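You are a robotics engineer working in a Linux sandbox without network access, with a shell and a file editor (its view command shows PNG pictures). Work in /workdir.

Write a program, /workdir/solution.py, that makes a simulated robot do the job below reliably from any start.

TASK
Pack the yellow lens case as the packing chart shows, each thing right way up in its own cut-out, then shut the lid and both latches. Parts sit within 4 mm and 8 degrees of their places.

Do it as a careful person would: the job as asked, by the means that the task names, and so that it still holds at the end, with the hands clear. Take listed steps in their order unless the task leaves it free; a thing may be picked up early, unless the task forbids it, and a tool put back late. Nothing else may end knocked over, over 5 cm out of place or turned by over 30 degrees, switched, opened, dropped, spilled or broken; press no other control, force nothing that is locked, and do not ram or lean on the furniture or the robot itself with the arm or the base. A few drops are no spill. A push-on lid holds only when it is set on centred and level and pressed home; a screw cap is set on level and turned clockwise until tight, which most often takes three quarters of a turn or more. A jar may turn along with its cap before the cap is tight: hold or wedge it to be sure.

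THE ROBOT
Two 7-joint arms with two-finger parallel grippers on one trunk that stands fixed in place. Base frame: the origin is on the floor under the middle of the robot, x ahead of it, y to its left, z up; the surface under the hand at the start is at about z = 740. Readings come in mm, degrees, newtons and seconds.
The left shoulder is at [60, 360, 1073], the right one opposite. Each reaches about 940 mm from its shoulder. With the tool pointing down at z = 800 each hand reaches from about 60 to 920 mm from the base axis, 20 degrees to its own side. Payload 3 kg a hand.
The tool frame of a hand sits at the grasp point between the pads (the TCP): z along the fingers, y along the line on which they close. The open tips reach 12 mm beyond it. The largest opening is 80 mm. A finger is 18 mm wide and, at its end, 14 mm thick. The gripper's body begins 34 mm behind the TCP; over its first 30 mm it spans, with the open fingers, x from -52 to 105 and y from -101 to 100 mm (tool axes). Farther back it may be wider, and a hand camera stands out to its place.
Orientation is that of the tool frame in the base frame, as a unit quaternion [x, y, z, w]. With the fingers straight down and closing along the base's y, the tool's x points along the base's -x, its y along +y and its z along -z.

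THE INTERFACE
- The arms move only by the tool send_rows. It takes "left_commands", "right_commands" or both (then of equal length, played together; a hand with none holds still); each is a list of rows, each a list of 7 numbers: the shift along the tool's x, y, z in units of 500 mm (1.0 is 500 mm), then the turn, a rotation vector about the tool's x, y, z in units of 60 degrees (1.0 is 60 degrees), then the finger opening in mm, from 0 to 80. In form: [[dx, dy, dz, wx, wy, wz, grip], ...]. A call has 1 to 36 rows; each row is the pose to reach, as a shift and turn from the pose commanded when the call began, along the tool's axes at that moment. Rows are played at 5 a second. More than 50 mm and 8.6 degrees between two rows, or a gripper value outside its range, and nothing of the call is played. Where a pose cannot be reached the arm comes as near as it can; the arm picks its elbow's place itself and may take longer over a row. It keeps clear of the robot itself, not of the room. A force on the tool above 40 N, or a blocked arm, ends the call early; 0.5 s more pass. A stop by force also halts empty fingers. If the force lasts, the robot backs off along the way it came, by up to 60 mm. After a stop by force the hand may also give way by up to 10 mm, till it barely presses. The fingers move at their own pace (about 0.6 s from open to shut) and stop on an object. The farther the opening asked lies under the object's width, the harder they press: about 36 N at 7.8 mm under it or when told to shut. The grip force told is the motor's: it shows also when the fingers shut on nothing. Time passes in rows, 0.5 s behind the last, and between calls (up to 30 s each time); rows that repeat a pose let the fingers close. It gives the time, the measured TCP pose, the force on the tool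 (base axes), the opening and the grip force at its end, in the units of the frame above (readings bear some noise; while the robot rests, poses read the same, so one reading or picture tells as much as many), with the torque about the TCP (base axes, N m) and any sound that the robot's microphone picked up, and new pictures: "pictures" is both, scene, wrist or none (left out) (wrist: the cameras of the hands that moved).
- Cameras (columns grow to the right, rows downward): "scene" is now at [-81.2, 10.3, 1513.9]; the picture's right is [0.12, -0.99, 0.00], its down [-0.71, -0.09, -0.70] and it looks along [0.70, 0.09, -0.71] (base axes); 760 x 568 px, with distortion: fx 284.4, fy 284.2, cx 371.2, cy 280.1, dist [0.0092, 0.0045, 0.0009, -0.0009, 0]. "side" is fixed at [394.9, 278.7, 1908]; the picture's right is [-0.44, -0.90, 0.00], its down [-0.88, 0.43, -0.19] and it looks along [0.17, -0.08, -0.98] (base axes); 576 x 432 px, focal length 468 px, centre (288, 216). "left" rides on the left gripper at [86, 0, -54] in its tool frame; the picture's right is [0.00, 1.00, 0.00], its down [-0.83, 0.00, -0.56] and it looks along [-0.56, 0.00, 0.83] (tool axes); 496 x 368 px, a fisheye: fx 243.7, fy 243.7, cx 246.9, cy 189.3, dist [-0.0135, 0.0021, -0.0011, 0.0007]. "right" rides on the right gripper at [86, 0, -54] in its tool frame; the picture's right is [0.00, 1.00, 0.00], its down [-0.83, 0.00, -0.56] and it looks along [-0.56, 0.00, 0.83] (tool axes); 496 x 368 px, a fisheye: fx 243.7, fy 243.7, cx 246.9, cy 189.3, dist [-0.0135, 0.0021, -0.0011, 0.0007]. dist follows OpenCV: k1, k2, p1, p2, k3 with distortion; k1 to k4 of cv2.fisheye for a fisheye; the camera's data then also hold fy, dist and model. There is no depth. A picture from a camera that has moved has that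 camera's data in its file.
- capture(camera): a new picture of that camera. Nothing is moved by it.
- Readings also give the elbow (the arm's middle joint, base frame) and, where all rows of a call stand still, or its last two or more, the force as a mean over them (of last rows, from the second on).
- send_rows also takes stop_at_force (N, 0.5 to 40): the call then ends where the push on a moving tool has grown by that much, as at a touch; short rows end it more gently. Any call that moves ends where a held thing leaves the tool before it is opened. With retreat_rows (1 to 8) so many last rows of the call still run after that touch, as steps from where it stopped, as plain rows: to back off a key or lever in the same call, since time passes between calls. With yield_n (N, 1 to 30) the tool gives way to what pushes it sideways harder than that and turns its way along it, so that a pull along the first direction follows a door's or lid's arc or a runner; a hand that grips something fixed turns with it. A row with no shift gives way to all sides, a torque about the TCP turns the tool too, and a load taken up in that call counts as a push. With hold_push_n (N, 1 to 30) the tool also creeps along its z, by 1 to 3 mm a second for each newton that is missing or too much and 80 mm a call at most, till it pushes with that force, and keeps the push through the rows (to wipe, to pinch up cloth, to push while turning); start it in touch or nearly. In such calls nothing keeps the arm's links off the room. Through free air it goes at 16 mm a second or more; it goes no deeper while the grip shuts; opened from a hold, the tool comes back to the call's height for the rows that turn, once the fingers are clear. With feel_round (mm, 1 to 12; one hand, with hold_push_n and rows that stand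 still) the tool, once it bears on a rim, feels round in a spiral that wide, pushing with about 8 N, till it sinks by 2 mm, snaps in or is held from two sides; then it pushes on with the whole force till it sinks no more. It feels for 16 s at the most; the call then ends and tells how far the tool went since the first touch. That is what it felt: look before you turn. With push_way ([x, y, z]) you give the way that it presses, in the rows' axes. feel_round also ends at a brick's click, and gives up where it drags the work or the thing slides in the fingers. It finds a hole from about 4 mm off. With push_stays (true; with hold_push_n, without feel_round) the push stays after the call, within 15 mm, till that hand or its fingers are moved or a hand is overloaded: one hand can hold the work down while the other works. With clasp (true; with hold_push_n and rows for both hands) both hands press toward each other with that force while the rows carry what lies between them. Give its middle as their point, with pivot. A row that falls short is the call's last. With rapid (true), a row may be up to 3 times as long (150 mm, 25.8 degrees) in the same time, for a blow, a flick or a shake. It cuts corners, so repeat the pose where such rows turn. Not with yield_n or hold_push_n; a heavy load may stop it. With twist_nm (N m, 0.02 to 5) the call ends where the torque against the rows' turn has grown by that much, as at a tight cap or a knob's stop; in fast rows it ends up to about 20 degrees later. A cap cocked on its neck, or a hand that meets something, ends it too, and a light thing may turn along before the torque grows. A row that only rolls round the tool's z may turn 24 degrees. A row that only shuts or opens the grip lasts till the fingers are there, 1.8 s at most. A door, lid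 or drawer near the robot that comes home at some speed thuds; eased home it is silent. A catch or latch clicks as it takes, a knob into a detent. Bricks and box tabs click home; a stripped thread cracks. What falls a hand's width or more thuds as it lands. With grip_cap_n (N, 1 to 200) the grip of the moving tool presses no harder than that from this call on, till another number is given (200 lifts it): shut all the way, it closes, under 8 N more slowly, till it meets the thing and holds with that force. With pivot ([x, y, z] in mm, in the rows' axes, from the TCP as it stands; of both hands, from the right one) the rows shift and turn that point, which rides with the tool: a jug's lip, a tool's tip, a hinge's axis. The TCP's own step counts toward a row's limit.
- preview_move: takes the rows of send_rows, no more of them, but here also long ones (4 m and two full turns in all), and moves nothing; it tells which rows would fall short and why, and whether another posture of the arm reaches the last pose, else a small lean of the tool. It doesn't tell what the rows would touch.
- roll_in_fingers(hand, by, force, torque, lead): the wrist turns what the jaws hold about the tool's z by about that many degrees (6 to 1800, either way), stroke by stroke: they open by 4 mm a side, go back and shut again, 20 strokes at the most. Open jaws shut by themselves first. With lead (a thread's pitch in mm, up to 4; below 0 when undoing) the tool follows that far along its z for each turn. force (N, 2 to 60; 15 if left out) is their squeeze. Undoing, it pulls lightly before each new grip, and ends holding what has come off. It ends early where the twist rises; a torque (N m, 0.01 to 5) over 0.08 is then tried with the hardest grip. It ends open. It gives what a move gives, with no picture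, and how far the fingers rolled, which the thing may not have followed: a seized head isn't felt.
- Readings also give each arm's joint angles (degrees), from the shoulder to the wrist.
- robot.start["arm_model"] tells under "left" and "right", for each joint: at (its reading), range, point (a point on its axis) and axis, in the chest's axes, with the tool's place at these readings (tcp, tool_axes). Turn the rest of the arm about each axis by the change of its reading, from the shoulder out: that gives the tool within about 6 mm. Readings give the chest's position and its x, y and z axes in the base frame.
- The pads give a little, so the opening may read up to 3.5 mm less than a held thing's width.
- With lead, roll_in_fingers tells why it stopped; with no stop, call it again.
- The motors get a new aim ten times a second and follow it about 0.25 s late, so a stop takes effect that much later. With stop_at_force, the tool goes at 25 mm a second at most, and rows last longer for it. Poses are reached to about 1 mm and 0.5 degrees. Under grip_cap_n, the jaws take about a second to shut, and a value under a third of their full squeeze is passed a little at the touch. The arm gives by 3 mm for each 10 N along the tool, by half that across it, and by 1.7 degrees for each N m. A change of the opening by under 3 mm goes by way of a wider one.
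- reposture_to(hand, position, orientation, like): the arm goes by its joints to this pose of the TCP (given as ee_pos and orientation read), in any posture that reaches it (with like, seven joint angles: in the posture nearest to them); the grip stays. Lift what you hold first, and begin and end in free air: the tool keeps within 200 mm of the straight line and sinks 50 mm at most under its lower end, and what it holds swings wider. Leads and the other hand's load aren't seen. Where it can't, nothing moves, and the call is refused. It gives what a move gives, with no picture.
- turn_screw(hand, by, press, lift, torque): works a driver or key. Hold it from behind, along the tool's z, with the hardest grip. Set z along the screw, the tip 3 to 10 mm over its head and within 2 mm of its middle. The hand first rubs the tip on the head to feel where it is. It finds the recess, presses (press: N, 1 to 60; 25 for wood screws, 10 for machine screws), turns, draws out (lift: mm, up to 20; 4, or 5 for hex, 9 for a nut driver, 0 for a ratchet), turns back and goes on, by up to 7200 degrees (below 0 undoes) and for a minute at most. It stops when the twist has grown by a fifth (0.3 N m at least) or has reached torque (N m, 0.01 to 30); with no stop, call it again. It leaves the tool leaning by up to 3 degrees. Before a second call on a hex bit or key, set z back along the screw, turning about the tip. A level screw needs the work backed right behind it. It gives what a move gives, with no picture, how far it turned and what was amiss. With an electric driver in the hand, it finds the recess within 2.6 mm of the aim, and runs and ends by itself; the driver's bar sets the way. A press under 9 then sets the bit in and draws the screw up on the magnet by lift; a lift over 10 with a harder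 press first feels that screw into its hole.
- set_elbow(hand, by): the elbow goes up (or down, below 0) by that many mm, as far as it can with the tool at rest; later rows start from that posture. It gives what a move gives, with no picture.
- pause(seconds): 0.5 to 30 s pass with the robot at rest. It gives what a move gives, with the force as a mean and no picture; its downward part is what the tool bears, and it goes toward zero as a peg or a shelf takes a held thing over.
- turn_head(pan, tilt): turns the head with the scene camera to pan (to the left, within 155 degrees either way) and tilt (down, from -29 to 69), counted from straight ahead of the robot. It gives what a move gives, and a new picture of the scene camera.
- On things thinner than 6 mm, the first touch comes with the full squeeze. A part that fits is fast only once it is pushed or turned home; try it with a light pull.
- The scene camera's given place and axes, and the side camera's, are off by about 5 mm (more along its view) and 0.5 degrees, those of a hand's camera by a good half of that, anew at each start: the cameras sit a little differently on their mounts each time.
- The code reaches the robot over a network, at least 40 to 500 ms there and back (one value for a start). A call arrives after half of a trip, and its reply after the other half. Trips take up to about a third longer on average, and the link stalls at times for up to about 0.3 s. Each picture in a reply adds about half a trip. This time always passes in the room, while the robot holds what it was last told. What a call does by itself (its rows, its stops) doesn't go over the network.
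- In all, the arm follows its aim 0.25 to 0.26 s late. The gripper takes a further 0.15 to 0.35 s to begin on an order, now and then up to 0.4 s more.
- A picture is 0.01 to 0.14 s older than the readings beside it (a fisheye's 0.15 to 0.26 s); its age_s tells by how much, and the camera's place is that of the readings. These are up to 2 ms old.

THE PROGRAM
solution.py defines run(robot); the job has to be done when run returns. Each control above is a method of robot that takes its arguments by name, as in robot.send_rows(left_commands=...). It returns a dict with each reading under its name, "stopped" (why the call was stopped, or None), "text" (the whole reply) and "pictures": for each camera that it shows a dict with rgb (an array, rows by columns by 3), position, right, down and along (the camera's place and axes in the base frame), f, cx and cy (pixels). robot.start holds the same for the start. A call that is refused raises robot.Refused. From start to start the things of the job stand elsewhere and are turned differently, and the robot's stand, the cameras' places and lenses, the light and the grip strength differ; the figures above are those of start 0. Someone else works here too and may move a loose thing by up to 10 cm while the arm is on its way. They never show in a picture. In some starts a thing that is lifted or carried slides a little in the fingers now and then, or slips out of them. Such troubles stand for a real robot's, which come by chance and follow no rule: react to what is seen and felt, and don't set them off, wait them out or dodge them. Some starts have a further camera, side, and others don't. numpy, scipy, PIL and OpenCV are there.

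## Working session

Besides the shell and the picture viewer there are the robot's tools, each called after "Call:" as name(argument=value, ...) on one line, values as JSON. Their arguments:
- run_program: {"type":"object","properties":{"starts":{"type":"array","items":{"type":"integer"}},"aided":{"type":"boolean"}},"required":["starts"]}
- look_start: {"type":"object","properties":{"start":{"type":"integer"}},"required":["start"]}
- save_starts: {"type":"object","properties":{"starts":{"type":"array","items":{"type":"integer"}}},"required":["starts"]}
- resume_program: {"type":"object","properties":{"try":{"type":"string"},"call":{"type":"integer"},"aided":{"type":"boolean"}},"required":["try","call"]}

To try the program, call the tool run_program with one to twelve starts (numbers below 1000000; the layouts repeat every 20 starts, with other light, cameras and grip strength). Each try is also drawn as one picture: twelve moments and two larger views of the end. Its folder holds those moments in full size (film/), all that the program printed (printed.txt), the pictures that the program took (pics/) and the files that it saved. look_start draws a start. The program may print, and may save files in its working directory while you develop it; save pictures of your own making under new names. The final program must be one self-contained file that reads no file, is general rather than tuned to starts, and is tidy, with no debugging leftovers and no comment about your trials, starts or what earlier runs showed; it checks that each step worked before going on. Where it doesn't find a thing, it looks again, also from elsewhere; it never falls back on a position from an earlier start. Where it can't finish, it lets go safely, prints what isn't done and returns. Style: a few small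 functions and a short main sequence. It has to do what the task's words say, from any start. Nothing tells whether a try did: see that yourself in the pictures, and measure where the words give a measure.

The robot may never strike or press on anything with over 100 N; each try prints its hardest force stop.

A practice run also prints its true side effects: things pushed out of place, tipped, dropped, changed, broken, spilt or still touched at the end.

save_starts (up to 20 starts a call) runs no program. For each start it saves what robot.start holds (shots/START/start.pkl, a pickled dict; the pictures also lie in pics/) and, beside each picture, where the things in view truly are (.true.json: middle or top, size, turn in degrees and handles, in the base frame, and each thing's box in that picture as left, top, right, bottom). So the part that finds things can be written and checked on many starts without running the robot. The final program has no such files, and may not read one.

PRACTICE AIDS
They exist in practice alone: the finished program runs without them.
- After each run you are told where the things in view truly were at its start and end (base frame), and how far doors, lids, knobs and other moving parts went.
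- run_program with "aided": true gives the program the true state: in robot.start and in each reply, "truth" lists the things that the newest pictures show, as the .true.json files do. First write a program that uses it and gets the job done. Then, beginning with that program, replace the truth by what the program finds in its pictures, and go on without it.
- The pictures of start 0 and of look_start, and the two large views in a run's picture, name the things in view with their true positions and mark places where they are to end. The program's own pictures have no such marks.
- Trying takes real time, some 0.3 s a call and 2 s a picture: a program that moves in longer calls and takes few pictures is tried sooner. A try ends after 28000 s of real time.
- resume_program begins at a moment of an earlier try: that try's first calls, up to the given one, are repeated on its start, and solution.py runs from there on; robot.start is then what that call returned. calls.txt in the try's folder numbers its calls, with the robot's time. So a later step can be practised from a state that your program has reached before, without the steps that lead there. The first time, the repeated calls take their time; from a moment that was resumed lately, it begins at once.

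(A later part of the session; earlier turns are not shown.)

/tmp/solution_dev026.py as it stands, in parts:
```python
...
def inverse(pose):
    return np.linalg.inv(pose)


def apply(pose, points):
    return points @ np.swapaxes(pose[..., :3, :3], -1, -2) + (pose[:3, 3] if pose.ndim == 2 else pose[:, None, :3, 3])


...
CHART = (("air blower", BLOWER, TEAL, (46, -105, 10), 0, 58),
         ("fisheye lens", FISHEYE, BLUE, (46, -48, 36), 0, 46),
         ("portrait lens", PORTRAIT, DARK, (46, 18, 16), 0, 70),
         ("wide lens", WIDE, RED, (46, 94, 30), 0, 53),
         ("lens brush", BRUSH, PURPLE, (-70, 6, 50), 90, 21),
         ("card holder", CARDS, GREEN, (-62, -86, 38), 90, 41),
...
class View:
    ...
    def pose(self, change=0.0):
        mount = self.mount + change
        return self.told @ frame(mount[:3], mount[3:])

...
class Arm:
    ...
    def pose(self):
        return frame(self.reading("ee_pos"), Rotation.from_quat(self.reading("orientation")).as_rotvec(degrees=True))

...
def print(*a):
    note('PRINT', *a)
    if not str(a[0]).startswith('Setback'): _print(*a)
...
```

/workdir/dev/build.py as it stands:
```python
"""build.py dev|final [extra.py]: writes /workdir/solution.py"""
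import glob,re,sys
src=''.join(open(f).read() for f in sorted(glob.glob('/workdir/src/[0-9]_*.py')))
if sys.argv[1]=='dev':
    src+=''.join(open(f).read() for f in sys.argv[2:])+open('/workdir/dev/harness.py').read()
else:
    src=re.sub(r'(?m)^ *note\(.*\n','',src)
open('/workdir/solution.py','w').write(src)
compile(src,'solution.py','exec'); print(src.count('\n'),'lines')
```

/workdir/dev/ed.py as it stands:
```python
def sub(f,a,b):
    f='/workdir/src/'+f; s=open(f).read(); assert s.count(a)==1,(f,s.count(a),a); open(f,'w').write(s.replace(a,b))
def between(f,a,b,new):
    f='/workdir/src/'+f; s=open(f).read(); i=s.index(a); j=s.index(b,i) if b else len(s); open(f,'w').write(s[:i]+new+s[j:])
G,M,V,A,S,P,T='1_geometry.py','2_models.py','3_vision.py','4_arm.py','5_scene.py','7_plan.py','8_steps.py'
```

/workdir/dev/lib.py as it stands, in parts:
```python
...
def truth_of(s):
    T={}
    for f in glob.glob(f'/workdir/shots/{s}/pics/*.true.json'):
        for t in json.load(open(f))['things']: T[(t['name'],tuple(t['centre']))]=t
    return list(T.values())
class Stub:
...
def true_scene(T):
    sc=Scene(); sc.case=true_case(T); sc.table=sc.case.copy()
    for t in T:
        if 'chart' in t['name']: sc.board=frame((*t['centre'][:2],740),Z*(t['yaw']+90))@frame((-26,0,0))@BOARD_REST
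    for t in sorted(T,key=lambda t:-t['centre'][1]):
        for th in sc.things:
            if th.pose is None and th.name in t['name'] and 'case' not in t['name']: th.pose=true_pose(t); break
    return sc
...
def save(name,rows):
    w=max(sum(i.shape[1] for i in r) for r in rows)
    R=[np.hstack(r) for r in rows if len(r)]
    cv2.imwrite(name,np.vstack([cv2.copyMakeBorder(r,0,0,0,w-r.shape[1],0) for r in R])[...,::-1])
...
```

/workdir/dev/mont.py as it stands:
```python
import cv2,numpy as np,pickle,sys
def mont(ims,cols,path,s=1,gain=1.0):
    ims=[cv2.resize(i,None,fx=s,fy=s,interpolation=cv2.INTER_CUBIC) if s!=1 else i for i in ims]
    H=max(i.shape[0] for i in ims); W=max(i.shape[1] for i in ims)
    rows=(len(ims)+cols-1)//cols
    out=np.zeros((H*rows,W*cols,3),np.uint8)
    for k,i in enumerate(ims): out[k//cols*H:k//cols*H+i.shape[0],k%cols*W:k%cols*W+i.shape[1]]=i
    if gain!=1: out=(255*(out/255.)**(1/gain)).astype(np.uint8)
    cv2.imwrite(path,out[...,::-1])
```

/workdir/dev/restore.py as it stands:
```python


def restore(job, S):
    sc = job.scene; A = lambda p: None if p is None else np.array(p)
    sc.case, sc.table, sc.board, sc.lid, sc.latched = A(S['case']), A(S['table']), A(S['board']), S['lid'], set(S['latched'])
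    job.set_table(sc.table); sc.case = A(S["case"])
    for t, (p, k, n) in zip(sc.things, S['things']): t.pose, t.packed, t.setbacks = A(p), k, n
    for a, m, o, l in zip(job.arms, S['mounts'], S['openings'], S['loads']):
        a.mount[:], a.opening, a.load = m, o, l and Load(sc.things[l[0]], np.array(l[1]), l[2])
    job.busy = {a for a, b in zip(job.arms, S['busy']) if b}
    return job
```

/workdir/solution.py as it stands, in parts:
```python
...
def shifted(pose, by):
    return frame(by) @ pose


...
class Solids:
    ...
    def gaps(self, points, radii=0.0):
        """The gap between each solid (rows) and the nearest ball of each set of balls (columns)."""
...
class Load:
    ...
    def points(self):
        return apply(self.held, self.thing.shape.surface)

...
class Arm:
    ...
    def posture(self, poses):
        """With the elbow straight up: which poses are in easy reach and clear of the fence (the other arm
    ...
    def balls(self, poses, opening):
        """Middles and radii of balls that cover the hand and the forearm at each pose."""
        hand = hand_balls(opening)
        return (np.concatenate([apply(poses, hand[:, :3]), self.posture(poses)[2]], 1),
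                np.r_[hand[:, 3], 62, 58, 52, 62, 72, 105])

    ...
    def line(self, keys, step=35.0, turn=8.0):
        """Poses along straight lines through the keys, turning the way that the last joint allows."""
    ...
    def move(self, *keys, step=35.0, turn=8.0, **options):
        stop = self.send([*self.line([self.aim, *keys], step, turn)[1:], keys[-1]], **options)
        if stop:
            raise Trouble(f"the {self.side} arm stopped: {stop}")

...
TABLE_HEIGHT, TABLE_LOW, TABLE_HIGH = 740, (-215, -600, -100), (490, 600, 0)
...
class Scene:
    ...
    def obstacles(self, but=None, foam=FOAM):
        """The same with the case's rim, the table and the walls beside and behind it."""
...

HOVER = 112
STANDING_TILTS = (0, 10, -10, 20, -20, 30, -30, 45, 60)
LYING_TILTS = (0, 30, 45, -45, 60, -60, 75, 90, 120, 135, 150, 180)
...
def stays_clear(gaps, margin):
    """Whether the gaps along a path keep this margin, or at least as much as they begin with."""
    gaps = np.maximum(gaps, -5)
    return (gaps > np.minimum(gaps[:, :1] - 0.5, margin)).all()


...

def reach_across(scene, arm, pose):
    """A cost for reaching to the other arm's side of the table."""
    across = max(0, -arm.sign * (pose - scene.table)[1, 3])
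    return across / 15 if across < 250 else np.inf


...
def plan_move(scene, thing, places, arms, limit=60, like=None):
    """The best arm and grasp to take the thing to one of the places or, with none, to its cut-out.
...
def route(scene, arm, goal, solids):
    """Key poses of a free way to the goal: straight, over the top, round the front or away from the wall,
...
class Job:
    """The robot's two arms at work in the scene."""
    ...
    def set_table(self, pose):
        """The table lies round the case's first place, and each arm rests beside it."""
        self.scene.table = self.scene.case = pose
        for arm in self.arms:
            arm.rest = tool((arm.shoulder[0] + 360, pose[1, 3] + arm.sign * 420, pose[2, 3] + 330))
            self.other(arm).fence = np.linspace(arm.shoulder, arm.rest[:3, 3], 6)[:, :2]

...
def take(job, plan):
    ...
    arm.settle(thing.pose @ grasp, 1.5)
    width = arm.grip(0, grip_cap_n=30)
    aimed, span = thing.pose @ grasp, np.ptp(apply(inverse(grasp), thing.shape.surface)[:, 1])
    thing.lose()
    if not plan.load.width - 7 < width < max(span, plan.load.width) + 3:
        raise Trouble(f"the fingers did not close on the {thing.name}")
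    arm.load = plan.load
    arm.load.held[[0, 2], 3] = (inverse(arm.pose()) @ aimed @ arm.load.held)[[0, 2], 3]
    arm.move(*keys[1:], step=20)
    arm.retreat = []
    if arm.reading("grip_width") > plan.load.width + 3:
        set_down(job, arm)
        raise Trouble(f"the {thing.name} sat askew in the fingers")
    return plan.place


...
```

View /tmp/chk179.png

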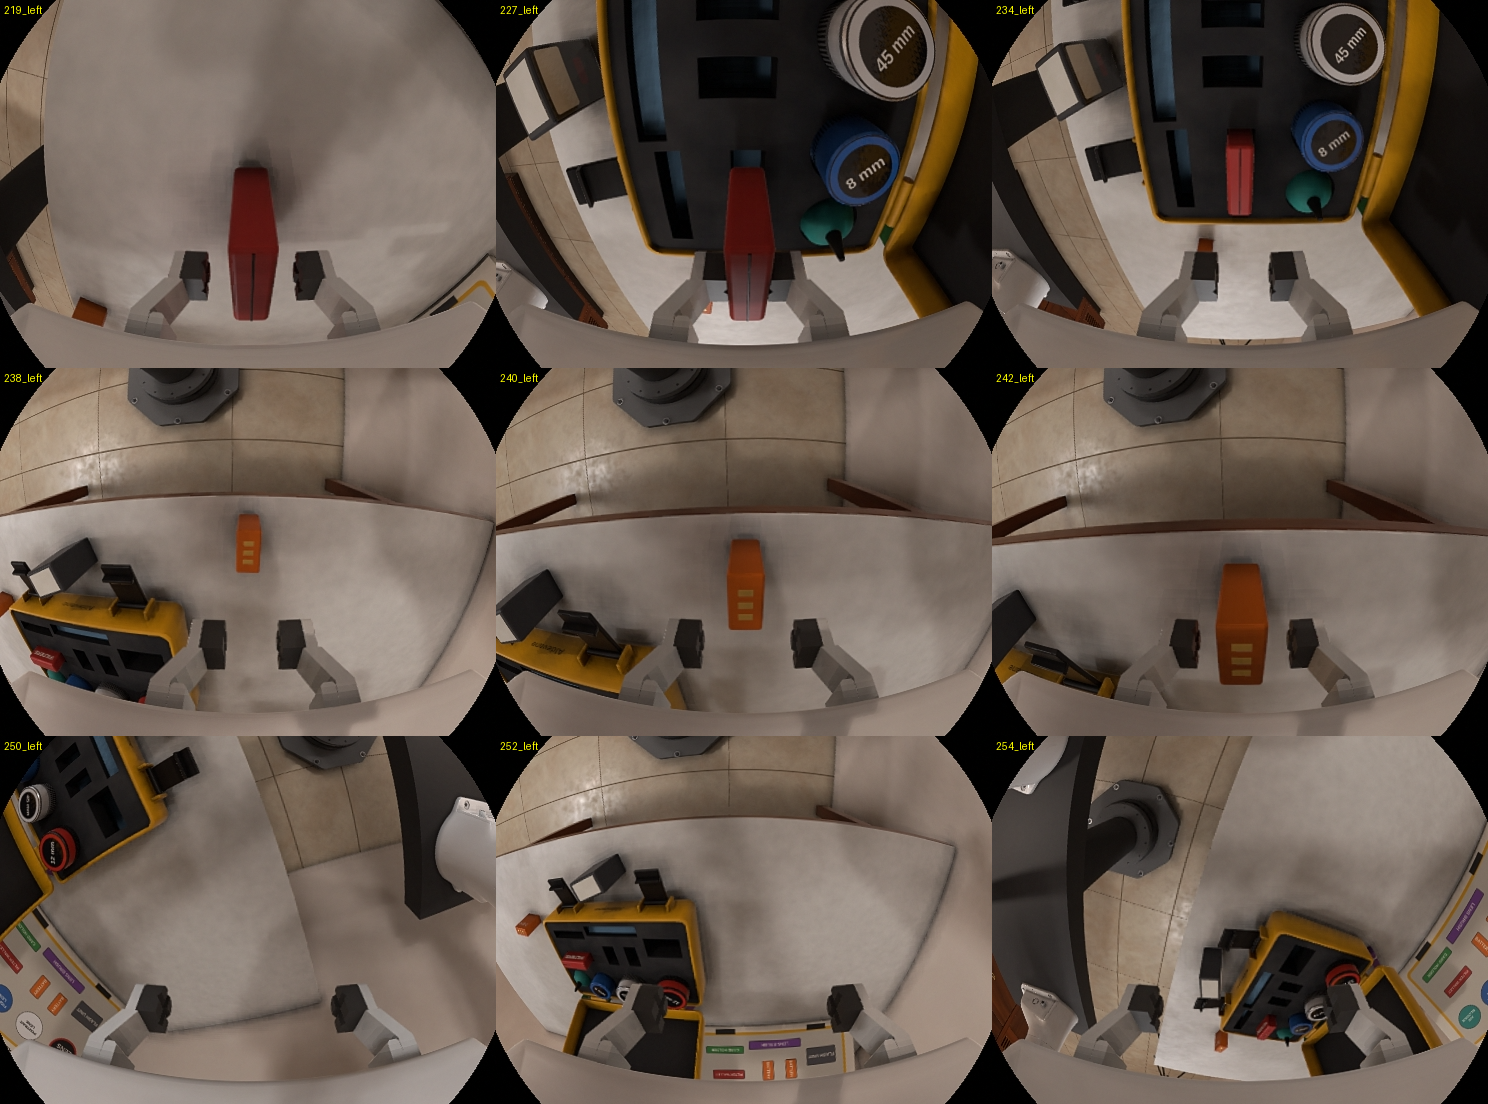

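```bash
cd /workdir && python3 - <<'E'
from PIL import Image, ImageDraw
import glob,os
W=Image.new('RGB',(496*3,368*2))
for r,s in enumerate((176,177)):
    fs=sorted(glob.glob(f'runs/028_start{s}/pics/*.png'))
    for c,f in enumerate((fs[-9],fs[-7],fs[-5])):
        im=Image.open(f).convert('RGB').point(lambda v:min(255,int(255*(v/255)**0.7)))
        ImageDraw.Draw(im).text((4,4),f'{s} {os.path.basename(f)}',fill=(255,255,0))
        W.paste(im,(496*c,368*r))
W.save('/tmp/chk028.png')
E
cat dev/lib.py; cat dev/harness.py; ls dev shots
```

```text
import glob,pickle,json,sys,time
sys.path.insert(0,'/workdir/dev')
from mont import mont
src=''.join(open(f).read() for f in sorted(glob.glob('/workdir/src/[0-9]_*.py')))
open('/tmp/all_src.py','w').write(src)
exec(compile(src,'/tmp/all_src.py','exec'))
def note(*a): print(*[('%.2f'%x if isinstance(x,float) else x) for x in a])
np.set_printoptions(precision=2,suppress=True,linewidth=170)
LUT=np.zeros((257,3),np.uint8)
for k,c in {PALE:(200,200,200),DARK:(30,30,30),RED:(255,0,0),ORANGE:(255,128,0),YELLOW:(255,255,0),GREEN:(0,200,0),TEAL:(0,220,220),BLUE:(0,0,255),PURPLE:(200,0,255)}.items(): LUT[k]=c
def draw(view,items,s=3,gain=.7):
    im=cv2.resize((255*np.clip(view.image/1.25,0,1)**gain).astype(np.uint8),None,fx=s,fy=s,interpolation=cv2.INTER_CUBIC)
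    for shape,pose,*rest in items:
        sol=rest[0] if rest else ()
        P,T,C=outline(shape,apply(inverse(pose),view.eye())); px,sh=view.shows(apply(pose,P),sol)
        for p in px[sh]: cv2.circle(im,tuple(np.rint((p+.5)*s-.5).astype(int)),1,(0,255,0),-1)
        for p in match_edges(shape,pose,view,sol,1.5)[1]: cv2.circle(im,tuple(np.rint((p+.5)*s-.5).astype(int)),1,(255,0,255),-1)
    return im
SH={c[0]:c[1] for c in CHART}; SH['orange battery']=BATTERY
def true_pose(t): return frame(t['centre'],Z*(t['yaw']+(90 if 'batt' in t['name'] else 0)))
def true_case(T):
    t=[t for t in T if t['name']=='yellow lens case'][0]; p=frame(t['centre'],Z*(t['yaw']+90))@frame((5.4,.2,-32)); return p
import os
sys.path.insert(0,'/workdir')
def truth_of(s):
    T={}
    for f in glob.glob(f'/workdir/shots/{s}/pics/*.true.json'):
        for t in json.load(open(f))['things']: T[(t['name'],tuple(t['centre']))]=t
    return list(T.values())
class Stub:
    def __init__(s,start): s.start=start
def true_scene(T):
    sc=Scene(); sc.case=true_case(T); sc.table=sc.case.copy()
    for t in T:
        if 'chart' in t['name']: sc.board=frame((*t['centre'][:2],740),Z*(t['yaw']+90))@frame((-26,0,0))@BOARD_REST
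    for t in sorted(T,key=lambda t:-t['centre'][1]):
        for th in sc.things:
            if th.pose is None and th.name in t['name'] and 'case' not in t['name']: th.pose=true_pose(t); break
    return sc
def say(sc,plan):
    if not plan: return 'NONE'
    f=lambda w:'y%d t%d o%d n%d c%.0f'%(yaw_of(w.keys[0]),np.degrees(np.arctan2(w.keys[0][2,0],-w.keys[0][2,2])),w.opening,len(w.keys),w.cost)
    return '%s w%d pick[%s] place[%s z%.0f]'%(plan.arm.side,plan.load.width,f(plan.pick),f(plan.place),sc.height(plan.place.keys[0]))
def load_log(run):
    L=pickle.load(open(f'/workdir/runs/{run}/log.pkl','rb'))
    return L
def pic_of(r,cam=None):
    p=r['pictures']; p=p[cam] if cam else next(iter(p.values()))
    return dict(p,rgb=cv2.imdecode(p['rgb'],1))
class Replay:
    class Refused(Exception): pass
    def __init__(s,L):
        s.L=L; s.i=0; s.start=dict(L[0][2],pictures={k:pic_of(L[0][2],k) for k in L[0][2]['pictures']})
def view_at(L,i,mounts):
    n,kw,r=L[i]; side=kw['camera']
    rb=Stub(L[0][2]); rb.capture=lambda camera:{'pictures':{camera:pic_of(r,camera)}}
    arm=Arm(rb,side); arm.mount=mounts[side]
    j=i
    while f'{side}_ee_pos' not in L[j][2]: j-=1
    arm.reply=L[j][2]; v=arm.look(); v.arm=arm; v.i=i; v.truth=r.get('truth'); return v
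def captures(L): return [i for i,(n,kw,r) in enumerate(L) if n=='capture']
def calibrated(L):
    m={'left':np.zeros(6),'right':np.zeros(6)}
    vs=[view_at(L,i,m) for i in captures(L)[:6]]
    T=[t for v in vs for t in v.truth]
    case,q=follow(CASE,true_case(T),vs,slack=(10,10,2,1e-3,1e-3,5),reaches=(8,4,2,1,1),calibrate=True)
    return m,case
def all_truth(L,upto):
    T={}
    for n,kw,r in L[:upto+1]:
        for t in r.get('truth') or []: T[(t['name'],t['centre'][1]>0 if 'batt' in t['name'] else 0)]=t
    return list(T.values())
def crop(view,im,pt,s=3,r=90):
    c=np.rint(view.pixels(pt)*s).astype(int); im=cv2.copyMakeBorder(im,r,r,r,r,0)
    c=np.clip(c,0,np.array(im.shape[1::-1])-2*r-1)
    return im[c[1]:c[1]+2*r,c[0]:c[0]+2*r]
def save(name,rows):
    w=max(sum(i.shape[1] for i in r) for r in rows)
    R=[np.hstack(r) for r in rows if len(r)]
    cv2.imwrite(name,np.vstack([cv2.copyMakeBorder(r,0,0,0,w-r.shape[1],0) for r in R])[...,::-1])
def replay(run,upto,own=True):
    """runs the try's own program on its log up to a call; gives (globals, job)"""
    import types
    L=load_log(run); src=open(f'/workdir/runs/{run}/solution.py').read().split('# ---- development harness')[0] if own else open('/tmp/all_src.py').read()
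    mod=types.ModuleType('sol'); sys.modules['sol']=mod; G=mod.__dict__; exec(compile(src,'sol','exec'),G); G['note']=lambda *a:None
    class Stop(BaseException): pass
    class R(Replay):
        def __getattr__(s,name):
            def call(**kw):
                s.i+=1
                if s.i>upto or s.i>=len(L): raise Stop()
                n,k,r=L[s.i]; assert n==name,(s.i,n,name)
                return dict(r,pictures={c:pic_of(r,c) for c in r.get('pictures') or {}})
            return call
    jobs=[]; J=G['Job']
    G['Job']=lambda robot:(jobs.append(J(robot)),jobs[-1])[1]
    try: G['run'](R(L))
    except Stop: pass
    return G,jobs[0]
def mounts_of(run):
    import re
    l=[l for l in open(f'/workdir/runs/{run}/notes.txt') if 'array' in l and ' case ' in l][-1]
    a=[np.array([float(x) for x in m.split(',')]) for m in re.findall(r'array\(\[(.*?)\]\)',l)]
    return dict(zip(('left','right'),a))
def raw(view,s=2,gain=.7): return draw(view,[],s,gain)
def labels(view,s=2): return cv2.resize(LUT[view.labels],None,fx=s,fy=s,interpolation=cv2.INTER_NEAREST)
def scene_at(L,i):
    """the scene from the truth up to call i (upright things only are right)"""
    T={}
    for n,kw,r in L[:i+1]:
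        B=[t for t in r.get('truth') or [] if 'batt' in t['name']]
        for t in r.get('truth') or []:
            if 'batt' not in t['name']: T[t['name']]=t
        if len(B)==2: T['b0'],T['b1']=B
    sc=true_scene(list(T.values())); return sc,T
exec(open('/workdir/dev/restore.py').read())
def job_at(L,i):
    job=Job(Stub(L[0][2])); restore(job,L[i][2]['state']); j=i
    while 'left_ee_pos' not in L[j][2]: j-=1
    for a in job.arms: a.reply=L[j][2]; a.aim=a.pose()
    return job


# ---- development harness
import pickle, traceback, time as _time
np.set_printoptions(precision=1, suppress=True, linewidth=170)
_CAP = 2400
_LOG, _NOTES, _CLOCK = [], [], [0, 0.0]
def _fmt(a):
    if isinstance(a, (float, np.floating)): return '%.2f' % a
    if isinstance(a, Plan):
        f = lambda w: 'y%d t%d o%d n%d c%.0f' % (yaw_of(w.keys[0]), np.degrees(np.arctan2(w.keys[0][2, 0], -w.keys[0][2, 2])), w.opening, len(w.keys), w.cost)
        return "c%.0f %s w%d pick[%s] place[%s]" % (a.cost, a.arm.side, a.load.width, f(a.pick), f(a.place))
    return str(a)
def note(*a):
    _NOTES.append('#%d %.0fs ' % tuple(_CLOCK) + ' '.join(map(_fmt, a)))
def _pack(r):
    r = dict(r)
    if r.get('pictures'):
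        r['pictures'] = {k: dict(p, rgb=cv2.imencode('.png', p['rgb'])[1]) for k, p in r['pictures'].items()}
    return r
_JOBS, _init = [], Job.__init__
def _new(self, robot):
    _init(self, robot); _JOBS.append(self)
Job.__init__ = _new
def _state():
    if not _JOBS: return None
    job = _JOBS[-1]; sc = job.scene; l = lambda p: None if p is None else np.round(p, 6).tolist()
    return dict(case=l(sc.case), table=l(sc.table), board=l(sc.board), lid=sc.lid, latched=list(sc.latched), things=[(l(t.pose), bool(t.packed), t.setbacks) for t in sc.things],
                mounts=[l(a.mount) for a in job.arms], busy=[a in job.busy for a in job.arms], openings=[float(a.opening) for a in job.arms],
                loads=[a.load and (sc.things.index(a.load.thing), l(a.load.held), float(a.load.width)) for a in job.arms])
class _Spy:
    def __init__(s, robot):
        s._r, s.start, s.Refused = robot, robot.start, robot.Refused
        _LOG.append(('start', {}, _pack(robot.start)))
    def __getattr__(s, name):
        def call(**kw):
            if _CLOCK[1] > _CAP: raise RuntimeError('practice time cap')
            try: r = getattr(s._r, name)(**kw)
            except s.Refused as e:
                note('REFUSED', name, kw, e); raise
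            _LOG.append((name, kw, dict(_pack(r), state=_state()))); _CLOCK[0] += 1; _CLOCK[1] = r.get('clock', _CLOCK[1])
            for l in r.get('text', '').split('\n'):
                if 'heard' in l: note(l)
            if r.get('stopped') and 'as much as was asked' not in r['stopped'] and 'it sank and' not in r['stopped']: note('STOP', r['stopped'][:200])
            return r
        return call
_run = run
_print = print
def print(*a):
    note('PRINT', *a)
    if not str(a[0]).startswith('Setback'): _print(*a)
def run(robot):
    t = _time.process_time()
    try:
        _run(_Spy(robot))
    except Exception:
        print(traceback.format_exc()[-500:] if _CLOCK[1] <= _CAP else 'time cap')
    note('cpu', _time.process_time() - t)
    pickle.dump(_LOG, open('log.pkl', 'wb')); open('notes.txt', 'w').write('\n'.join(_NOTES) + '\n')
dev:
ba.npy
ba.py
base.py
build.py
calls.py
cam.py
cmp.py
drop.py
e1.py
e2.py
e3.py
e4.py
ed.py
ev.sh
harness.py
lib.py
lifts.py
m6.npy
mont.py
n.sh
restore.py
state.py
sum.py
track.py
x1.py
x2.py
x3.py
xlib.py

shots:
0
1
10
11
12
13
14
15
16
17
18
19
2
3
4
5
6
7
8
9
```

View /tmp/chk028.png

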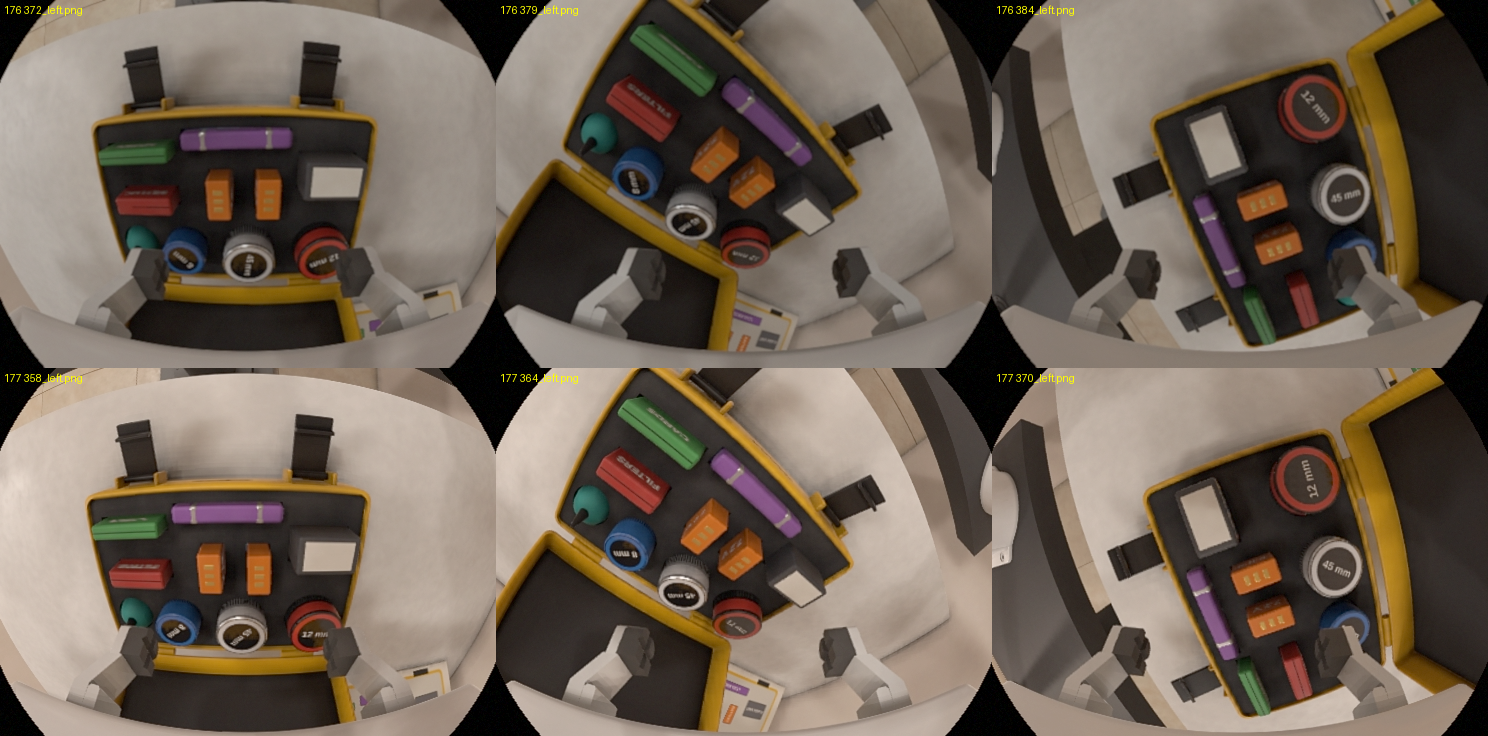

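```bash
cd /workdir && cat > /tmp/edge.py <<'E'
exec(open('/workdir/dev/lib.py').read())
D=[]
for s in range(20):
    sc=true_scene(truth_of(s))
    row=[]
    for t in sc.things:
        if t.pose is None: continue
        x,y,_=apply(inverse(sc.table),t.pose[:3,3]); D.append(x+215)
        if x+215<90: row.append('%s %.0f (y%.0f)'%(t.name.split()[-1],x+215,y))
    print(s,row)
D=np.array(D); print([(k,int((D<k).sum())) for k in (45,60,80,100,120)],len(D))
for run in sorted(glob.glob('/workdir/runs/02[026]_*')):
    try: L=pickle.load(open(run+'/log.pkl','rb'))
    except Exception as e: continue
    for i,(n,kw,r) in enumerate(L):
        if r.get('stopped') and 'left the tool' in r['stopped']:
            st=r['state']; k=[(a,l) for a,l in enumerate(st['loads']) if l]
            if not k: continue
            a,l=k[0]; side=('left','right')[a]; p=np.array(r[side+'_ee_pos']); T=np.array(st['table'])
            q=next((np.array(x[2]['state']['things'][l[0]][0]) for x in L[i+1:] if x[2]['state']['things'][l[0]][0] is not None),None)
            pc=apply(inverse(T),p)
            print(run[-12:],i,CHART[l[0]][0],n,'hand',pc.round(0),'moved',None if q is None else (q[:3,3]-p)[:2].round(0),None if q is None else 'd%.0f up%.1f'%(np.linalg.norm((q[:3,3]-p)[:2]),q[2,2]))
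E
python3 /tmp/edge.py
```

```text
0 ['unit 83 (y-229)']
1 ['brush 51 (y140)', 'wallet 86 (y290)', 'battery 79 (y-168)']
2 ['battery 57 (y182)', 'unit 61 (y-139)']
3 ['brush 56 (y341)']
4 ['battery 38 (y-235)']
5 ['brush 71 (y257)', 'battery 59 (y-382)']
6 ['lens 84 (y191)']
7 ['brush 80 (y422)', 'holder 74 (y-465)', 'battery 86 (y225)', 'unit 72 (y-203)']
8 ['blower 74 (y-367)', 'wallet 57 (y168)']
9 []
10 ['holder 64 (y-161)']
11 ['holder 89 (y-223)', 'unit 87 (y-374)']
12 ['wallet 85 (y260)', 'battery 58 (y-124)', 'unit 53 (y-22)']
13 ['brush 29 (y221)']
14 ['brush 54 (y432)']
15 []
16 ['brush 87 (y270)', 'unit 60 (y-179)']
17 ['holder 45 (y-107)']
18 ['battery 70 (y-404)']
19 ['battery 38 (y215)', 'unit 65 (y1)']
[(45, 4), (60, 13), (80, 23), (100, 39), (120, 47)] 200
020_start104 78 fisheye lens send_rows hand [-83. 259. 158.] moved [ 50. -21.] d54 up-0.0
020_start104 116 fisheye lens send_rows hand [-15. 231. 140.] moved [0. 3.] d3 up-0.0
020_start104 157 fisheye lens reposture_to hand [-83. 259. 135.] moved [82. 26.] d86 up-1.0
020_start104 267 filter wallet send_rows hand [143. 358. 152.] moved [6. 2.] d6 up1.0
/020_start96 125 wide lens send_rows hand [ 104. -204.  153.] moved [-3. -1.] d3 up1.0
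/020_start97 51 air blower send_rows hand [ -58. -366.  169.] moved [ 56. -60.] d83 up-0.0
/020_start98 311 filter wallet reposture_to hand [ 59. 280. 162.] moved [ 4. -2.] d5 up1.0
022_start119 282 lens brush send_rows hand [193.  81. 125.] moved [-32.  16.] d36 up1.0
022_start119 374 lens brush reposture_to hand [ 46. 275. 230.] moved [ 17. -62.] d64 up-0.0
022_start121 212 battery reposture_to hand [ -3. 137. 160.] moved [-101.  181.] d207 up0.0
022_start122 55 air blower send_rows hand [ -82. -495.  157.] moved [-1. -7.] d7 up1.0
022_start122 148 portrait lens reposture_to hand [ 47. 243. 182.] moved [-86. -48.] d99 up0.0
022_start122 458 portrait lens reposture_to hand [  4. 117. 194.] moved [-29. 151.] d154 up-0.0
022_start122 494 portrait lens send_rows hand [-26. 300. 142.] moved [27. -7.] d28 up-0.0
022_start122 533 portrait lens send_rows hand [  3. 324. 145.] moved [3. 6.] d7 up-0.0
022_start122 574 portrait lens send_rows hand [ 11. 358. 126.] moved [ -4. -27.] d28 up-0.0
022_start122 638 portrait lens send_rows hand [-103.  280.  181.] moved [12. 10.] d16 up1.0
022_start123 103 portrait lens send_rows hand [ 94. 492. 182.] moved [1. 1.] d1 up1.0
022_start123 261 battery reposture_to hand [  -2. -324.  160.] moved [-20.  80.] d82 up-0.0
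022_start124 178 card holder send_rows hand [ -91. -237.  154.] moved [24. 13.] d27 up-0.0
022_start124 244 card holder send_rows hand [  -9. -280.  158.] moved [-71.  -0.] d71 up0.0
022_start124 289 card holder reposture_to hand [ -65. -291.  137.] moved [17. 31.] d36 up0.0
022_start129 177 filter wallet send_rows hand [-16. 424. 156.] moved [4. 1.] d4 up1.0
022_start129 260 lens brush reposture_to hand [-67. 120. 134.] moved [-2. 33.] d33 up1.0
026_start131 279 battery send_rows hand [-20.  -8. 113.] moved [ 0. -0.] d0 up1.0
026_start136 77 fisheye lens send_rows hand [100. 358. 158.] moved [49. -6.] d49 up0.0
026_start136 121 fisheye lens reposture_to hand [ -7. 348. 134.] moved [110. -19.] d111 up-1.0
026_start136 176 fisheye lens send_rows hand [101. 328. 156.] moved [ -5. -17.] d18 up-1.0
026_start136 437 fisheye lens reposture_to hand [ 56. 298. 152.] moved [-12.  -5.] d13 up0.0
```

```bash
cd /workdir && cp solution.py /tmp/solution_final027.py
python3 - <<'E'
exec(open('/workdir/dev/ed.py').read())
sub(P,'HOVER = 112\n','HOVER, EDGE_ROOM = 112, 140\n')
sub(P,'''def reach_across(''','''def way_up(scene, arm, keys):
    """The keys for lifting the load. Near the table's front edge they lead in over the table, if there is room."""
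    short = TABLE_LOW[0] + EDGE_ROOM - apply(inverse(scene.table), keys[-1][:3, 3])[0]
    solids = scene.obstacles(arm.load.thing)
    for part, aside in itertools.product((1, 0.7, 0.4), (0, 0.6, -0.6)) if short > 30 else ():
        lift = [*keys[:-1], shifted(keys[-2], 20 * Z), shifted(keys[-1], short * part * (X + aside * Y))]
        path = arm.line(lift, 12)
        if (arm.posture(path)[0].all() and stays_clear(solids.gaps(*arm.balls(path, arm.load.width)), 15)
                and stays_clear(solids.gaps(apply(path, arm.load.points())), 15)):
            return lift[1:]
    return keys[1:]


def reach_across(''')
sub(T,'''    arm.move(*keys[1:], step=20)
    arm.retreat = []
    if arm.reading''','''    arm.move(*way_up(scene, arm, keys), step=20)
    arm.retreat = []
    if arm.reading''')
E
diff -r /tmp/src_026 src | head -50
cat > /tmp/up.py <<'E'
exec(open('/workdir/dev/lib.py').read())
import __main__
note=lambda *a:None
for s in range(20):
    st=pickle.load(open(f'/workdir/shots/{s}/start.pkl','rb'))
    job=Job(Stub(st)); sc=true_scene(truth_of(s)); job.scene=sc; job.set_table(sc.case)
    out=[]
    for t in sc.things:
        if t.pose is None: continue
        e=apply(inverse(sc.table),t.pose[:3,3])[0]+215
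        if e<112:
            plan=plan_move(sc,t,[],job.arms,40)
            if not plan: out.append('%s %.0f noplan'%(t.name.split()[-1],e)); continue
            plan.arm.load=plan.load; t0=time.time()
            k=way_up(sc,plan.arm,plan.pick.keys); dt=time.time()-t0
            d=(k[-1]-plan.pick.keys[-1])[:2,3]
            plan.arm.aim=k[-1]; plan.arm.reply=dict(st,**{plan.arm.side+'_grip_width':plan.load.width})
            try: r=route(sc,plan.arm,plan.place.keys[-1],sc.obstacles(t)); rr='r%d'%len(r)
            except Trouble: rr='NOROUTE'
            out.append('%s %.0f+%.0f,%.0f %s %.2fs'%(t.name.split()[-1],e,*d,rr,dt)); plan.arm.load=None
        t.packed=True
    print(s,' | '.join(out))
E
python3 /tmp/up.py
```

```text
diff -r /tmp/src_026/7_plan.py src/7_plan.py
3c3
< HOVER = 112
---
> HOVER, EDGE_ROOM = 112, 140
98a99,111
> 
> 
> def way_up(scene, arm, keys):
>     """The keys for lifting the load. Near the table's front edge they lead in over the table, if there is room."""
>     short = TABLE_LOW[0] + EDGE_ROOM - apply(inverse(scene.table), keys[-1][:3, 3])[0]
>     solids = scene.obstacles(arm.load.thing)
>     for part, aside in itertools.product((1, 0.7, 0.4), (0, 0.6, -0.6)) if short > 30 else ():
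>         lift = [*keys[:-1], shifted(keys[-2], 20 * Z), shifted(keys[-1], short * part * (X + aside * Y))]
>         path = arm.line(lift, 12)
>         if (arm.posture(path)[0].all() and stays_clear(solids.gaps(*arm.balls(path, arm.load.width)), 15)
>                 and stays_clear(solids.gaps(apply(path, arm.load.points())), 15)):
>             return lift[1:]
>     return keys[1:]
diff -r /tmp/src_026/8_steps.py src/8_steps.py
212c212
<     arm.move(*keys[1:], step=20)
---
>     arm.move(*way_up(scene, arm, keys), step=20)
0 battery 92+48,0 r1 0.01s | unit 83+57,0 r1 0.01s
1 brush 51+0,0 r1 0.06s | wallet 86+54,0 r1 0.01s | battery 79+61,-37 r1 0.01s
2 battery 57+83,0 r1 0.01s | unit 61+28,0 r1 0.04s
3 brush 56+84,0 r1 0.01s | holder 101+39,0 r1 0.01s
4 battery 38+102,0 r1 0.01s
5 brush 71+69,0 r1 0.00s | battery 59+81,0 r1 0.00s
6 lens 84+56,0 r2 0.01s
7 brush 80+60,0 r1 0.00s | holder 74+66,0 r1 0.00s | wallet 109+31,0 r1 0.00s | battery 86+54,0 r1 0.00s | unit 72+68,0 r1 0.01s
8 blower 74+66,0 r1 0.01s | brush 100+40,0 r1 0.00s | wallet 57+83,0 r1 0.01s
9 holder 91+49,0 r1 0.00s
10 holder 64+76,-46 r1 0.02s
11 holder 89+51,0 r1 0.01s | unit 87+53,0 r1 0.01s
12 wallet 85+55,0 r1 0.01s | battery 58+96,0 r1 0.01s | unit 53+35,21 r1 0.03s
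13 blower 93+47,0 r1 0.01s | lens 96+44,0 r1 0.00s | brush 29+111,0 r1 0.01s
14 lens 99+41,0 r2 0.00s | brush 54+75,0 r1 0.00s
15 lens 104+36,0 r1 0.00s | holder 96+44,0 r1 0.00s
16 brush 87+53,0 r1 0.00s | holder 102+38,0 r1 0.00s | unit 60+80,-48 r1 0.01s
17 holder 45+0,0 r1 0.04s | unit 100+40,0 r1 0.00s
18 battery 70+70,0 r1 0.00s
19 battery 38+102,0 r1 0.00s | unit 65+30,0 r1 0.03s
```

```bash
cd /workdir && python3 dev/build.py final && grep -c -E "note\(|pickle|truth" solution.py; awk 'length>120' solution.py | wc -l; cp -r src /tmp/src_029
```

```text
1831 lines
0
0
```

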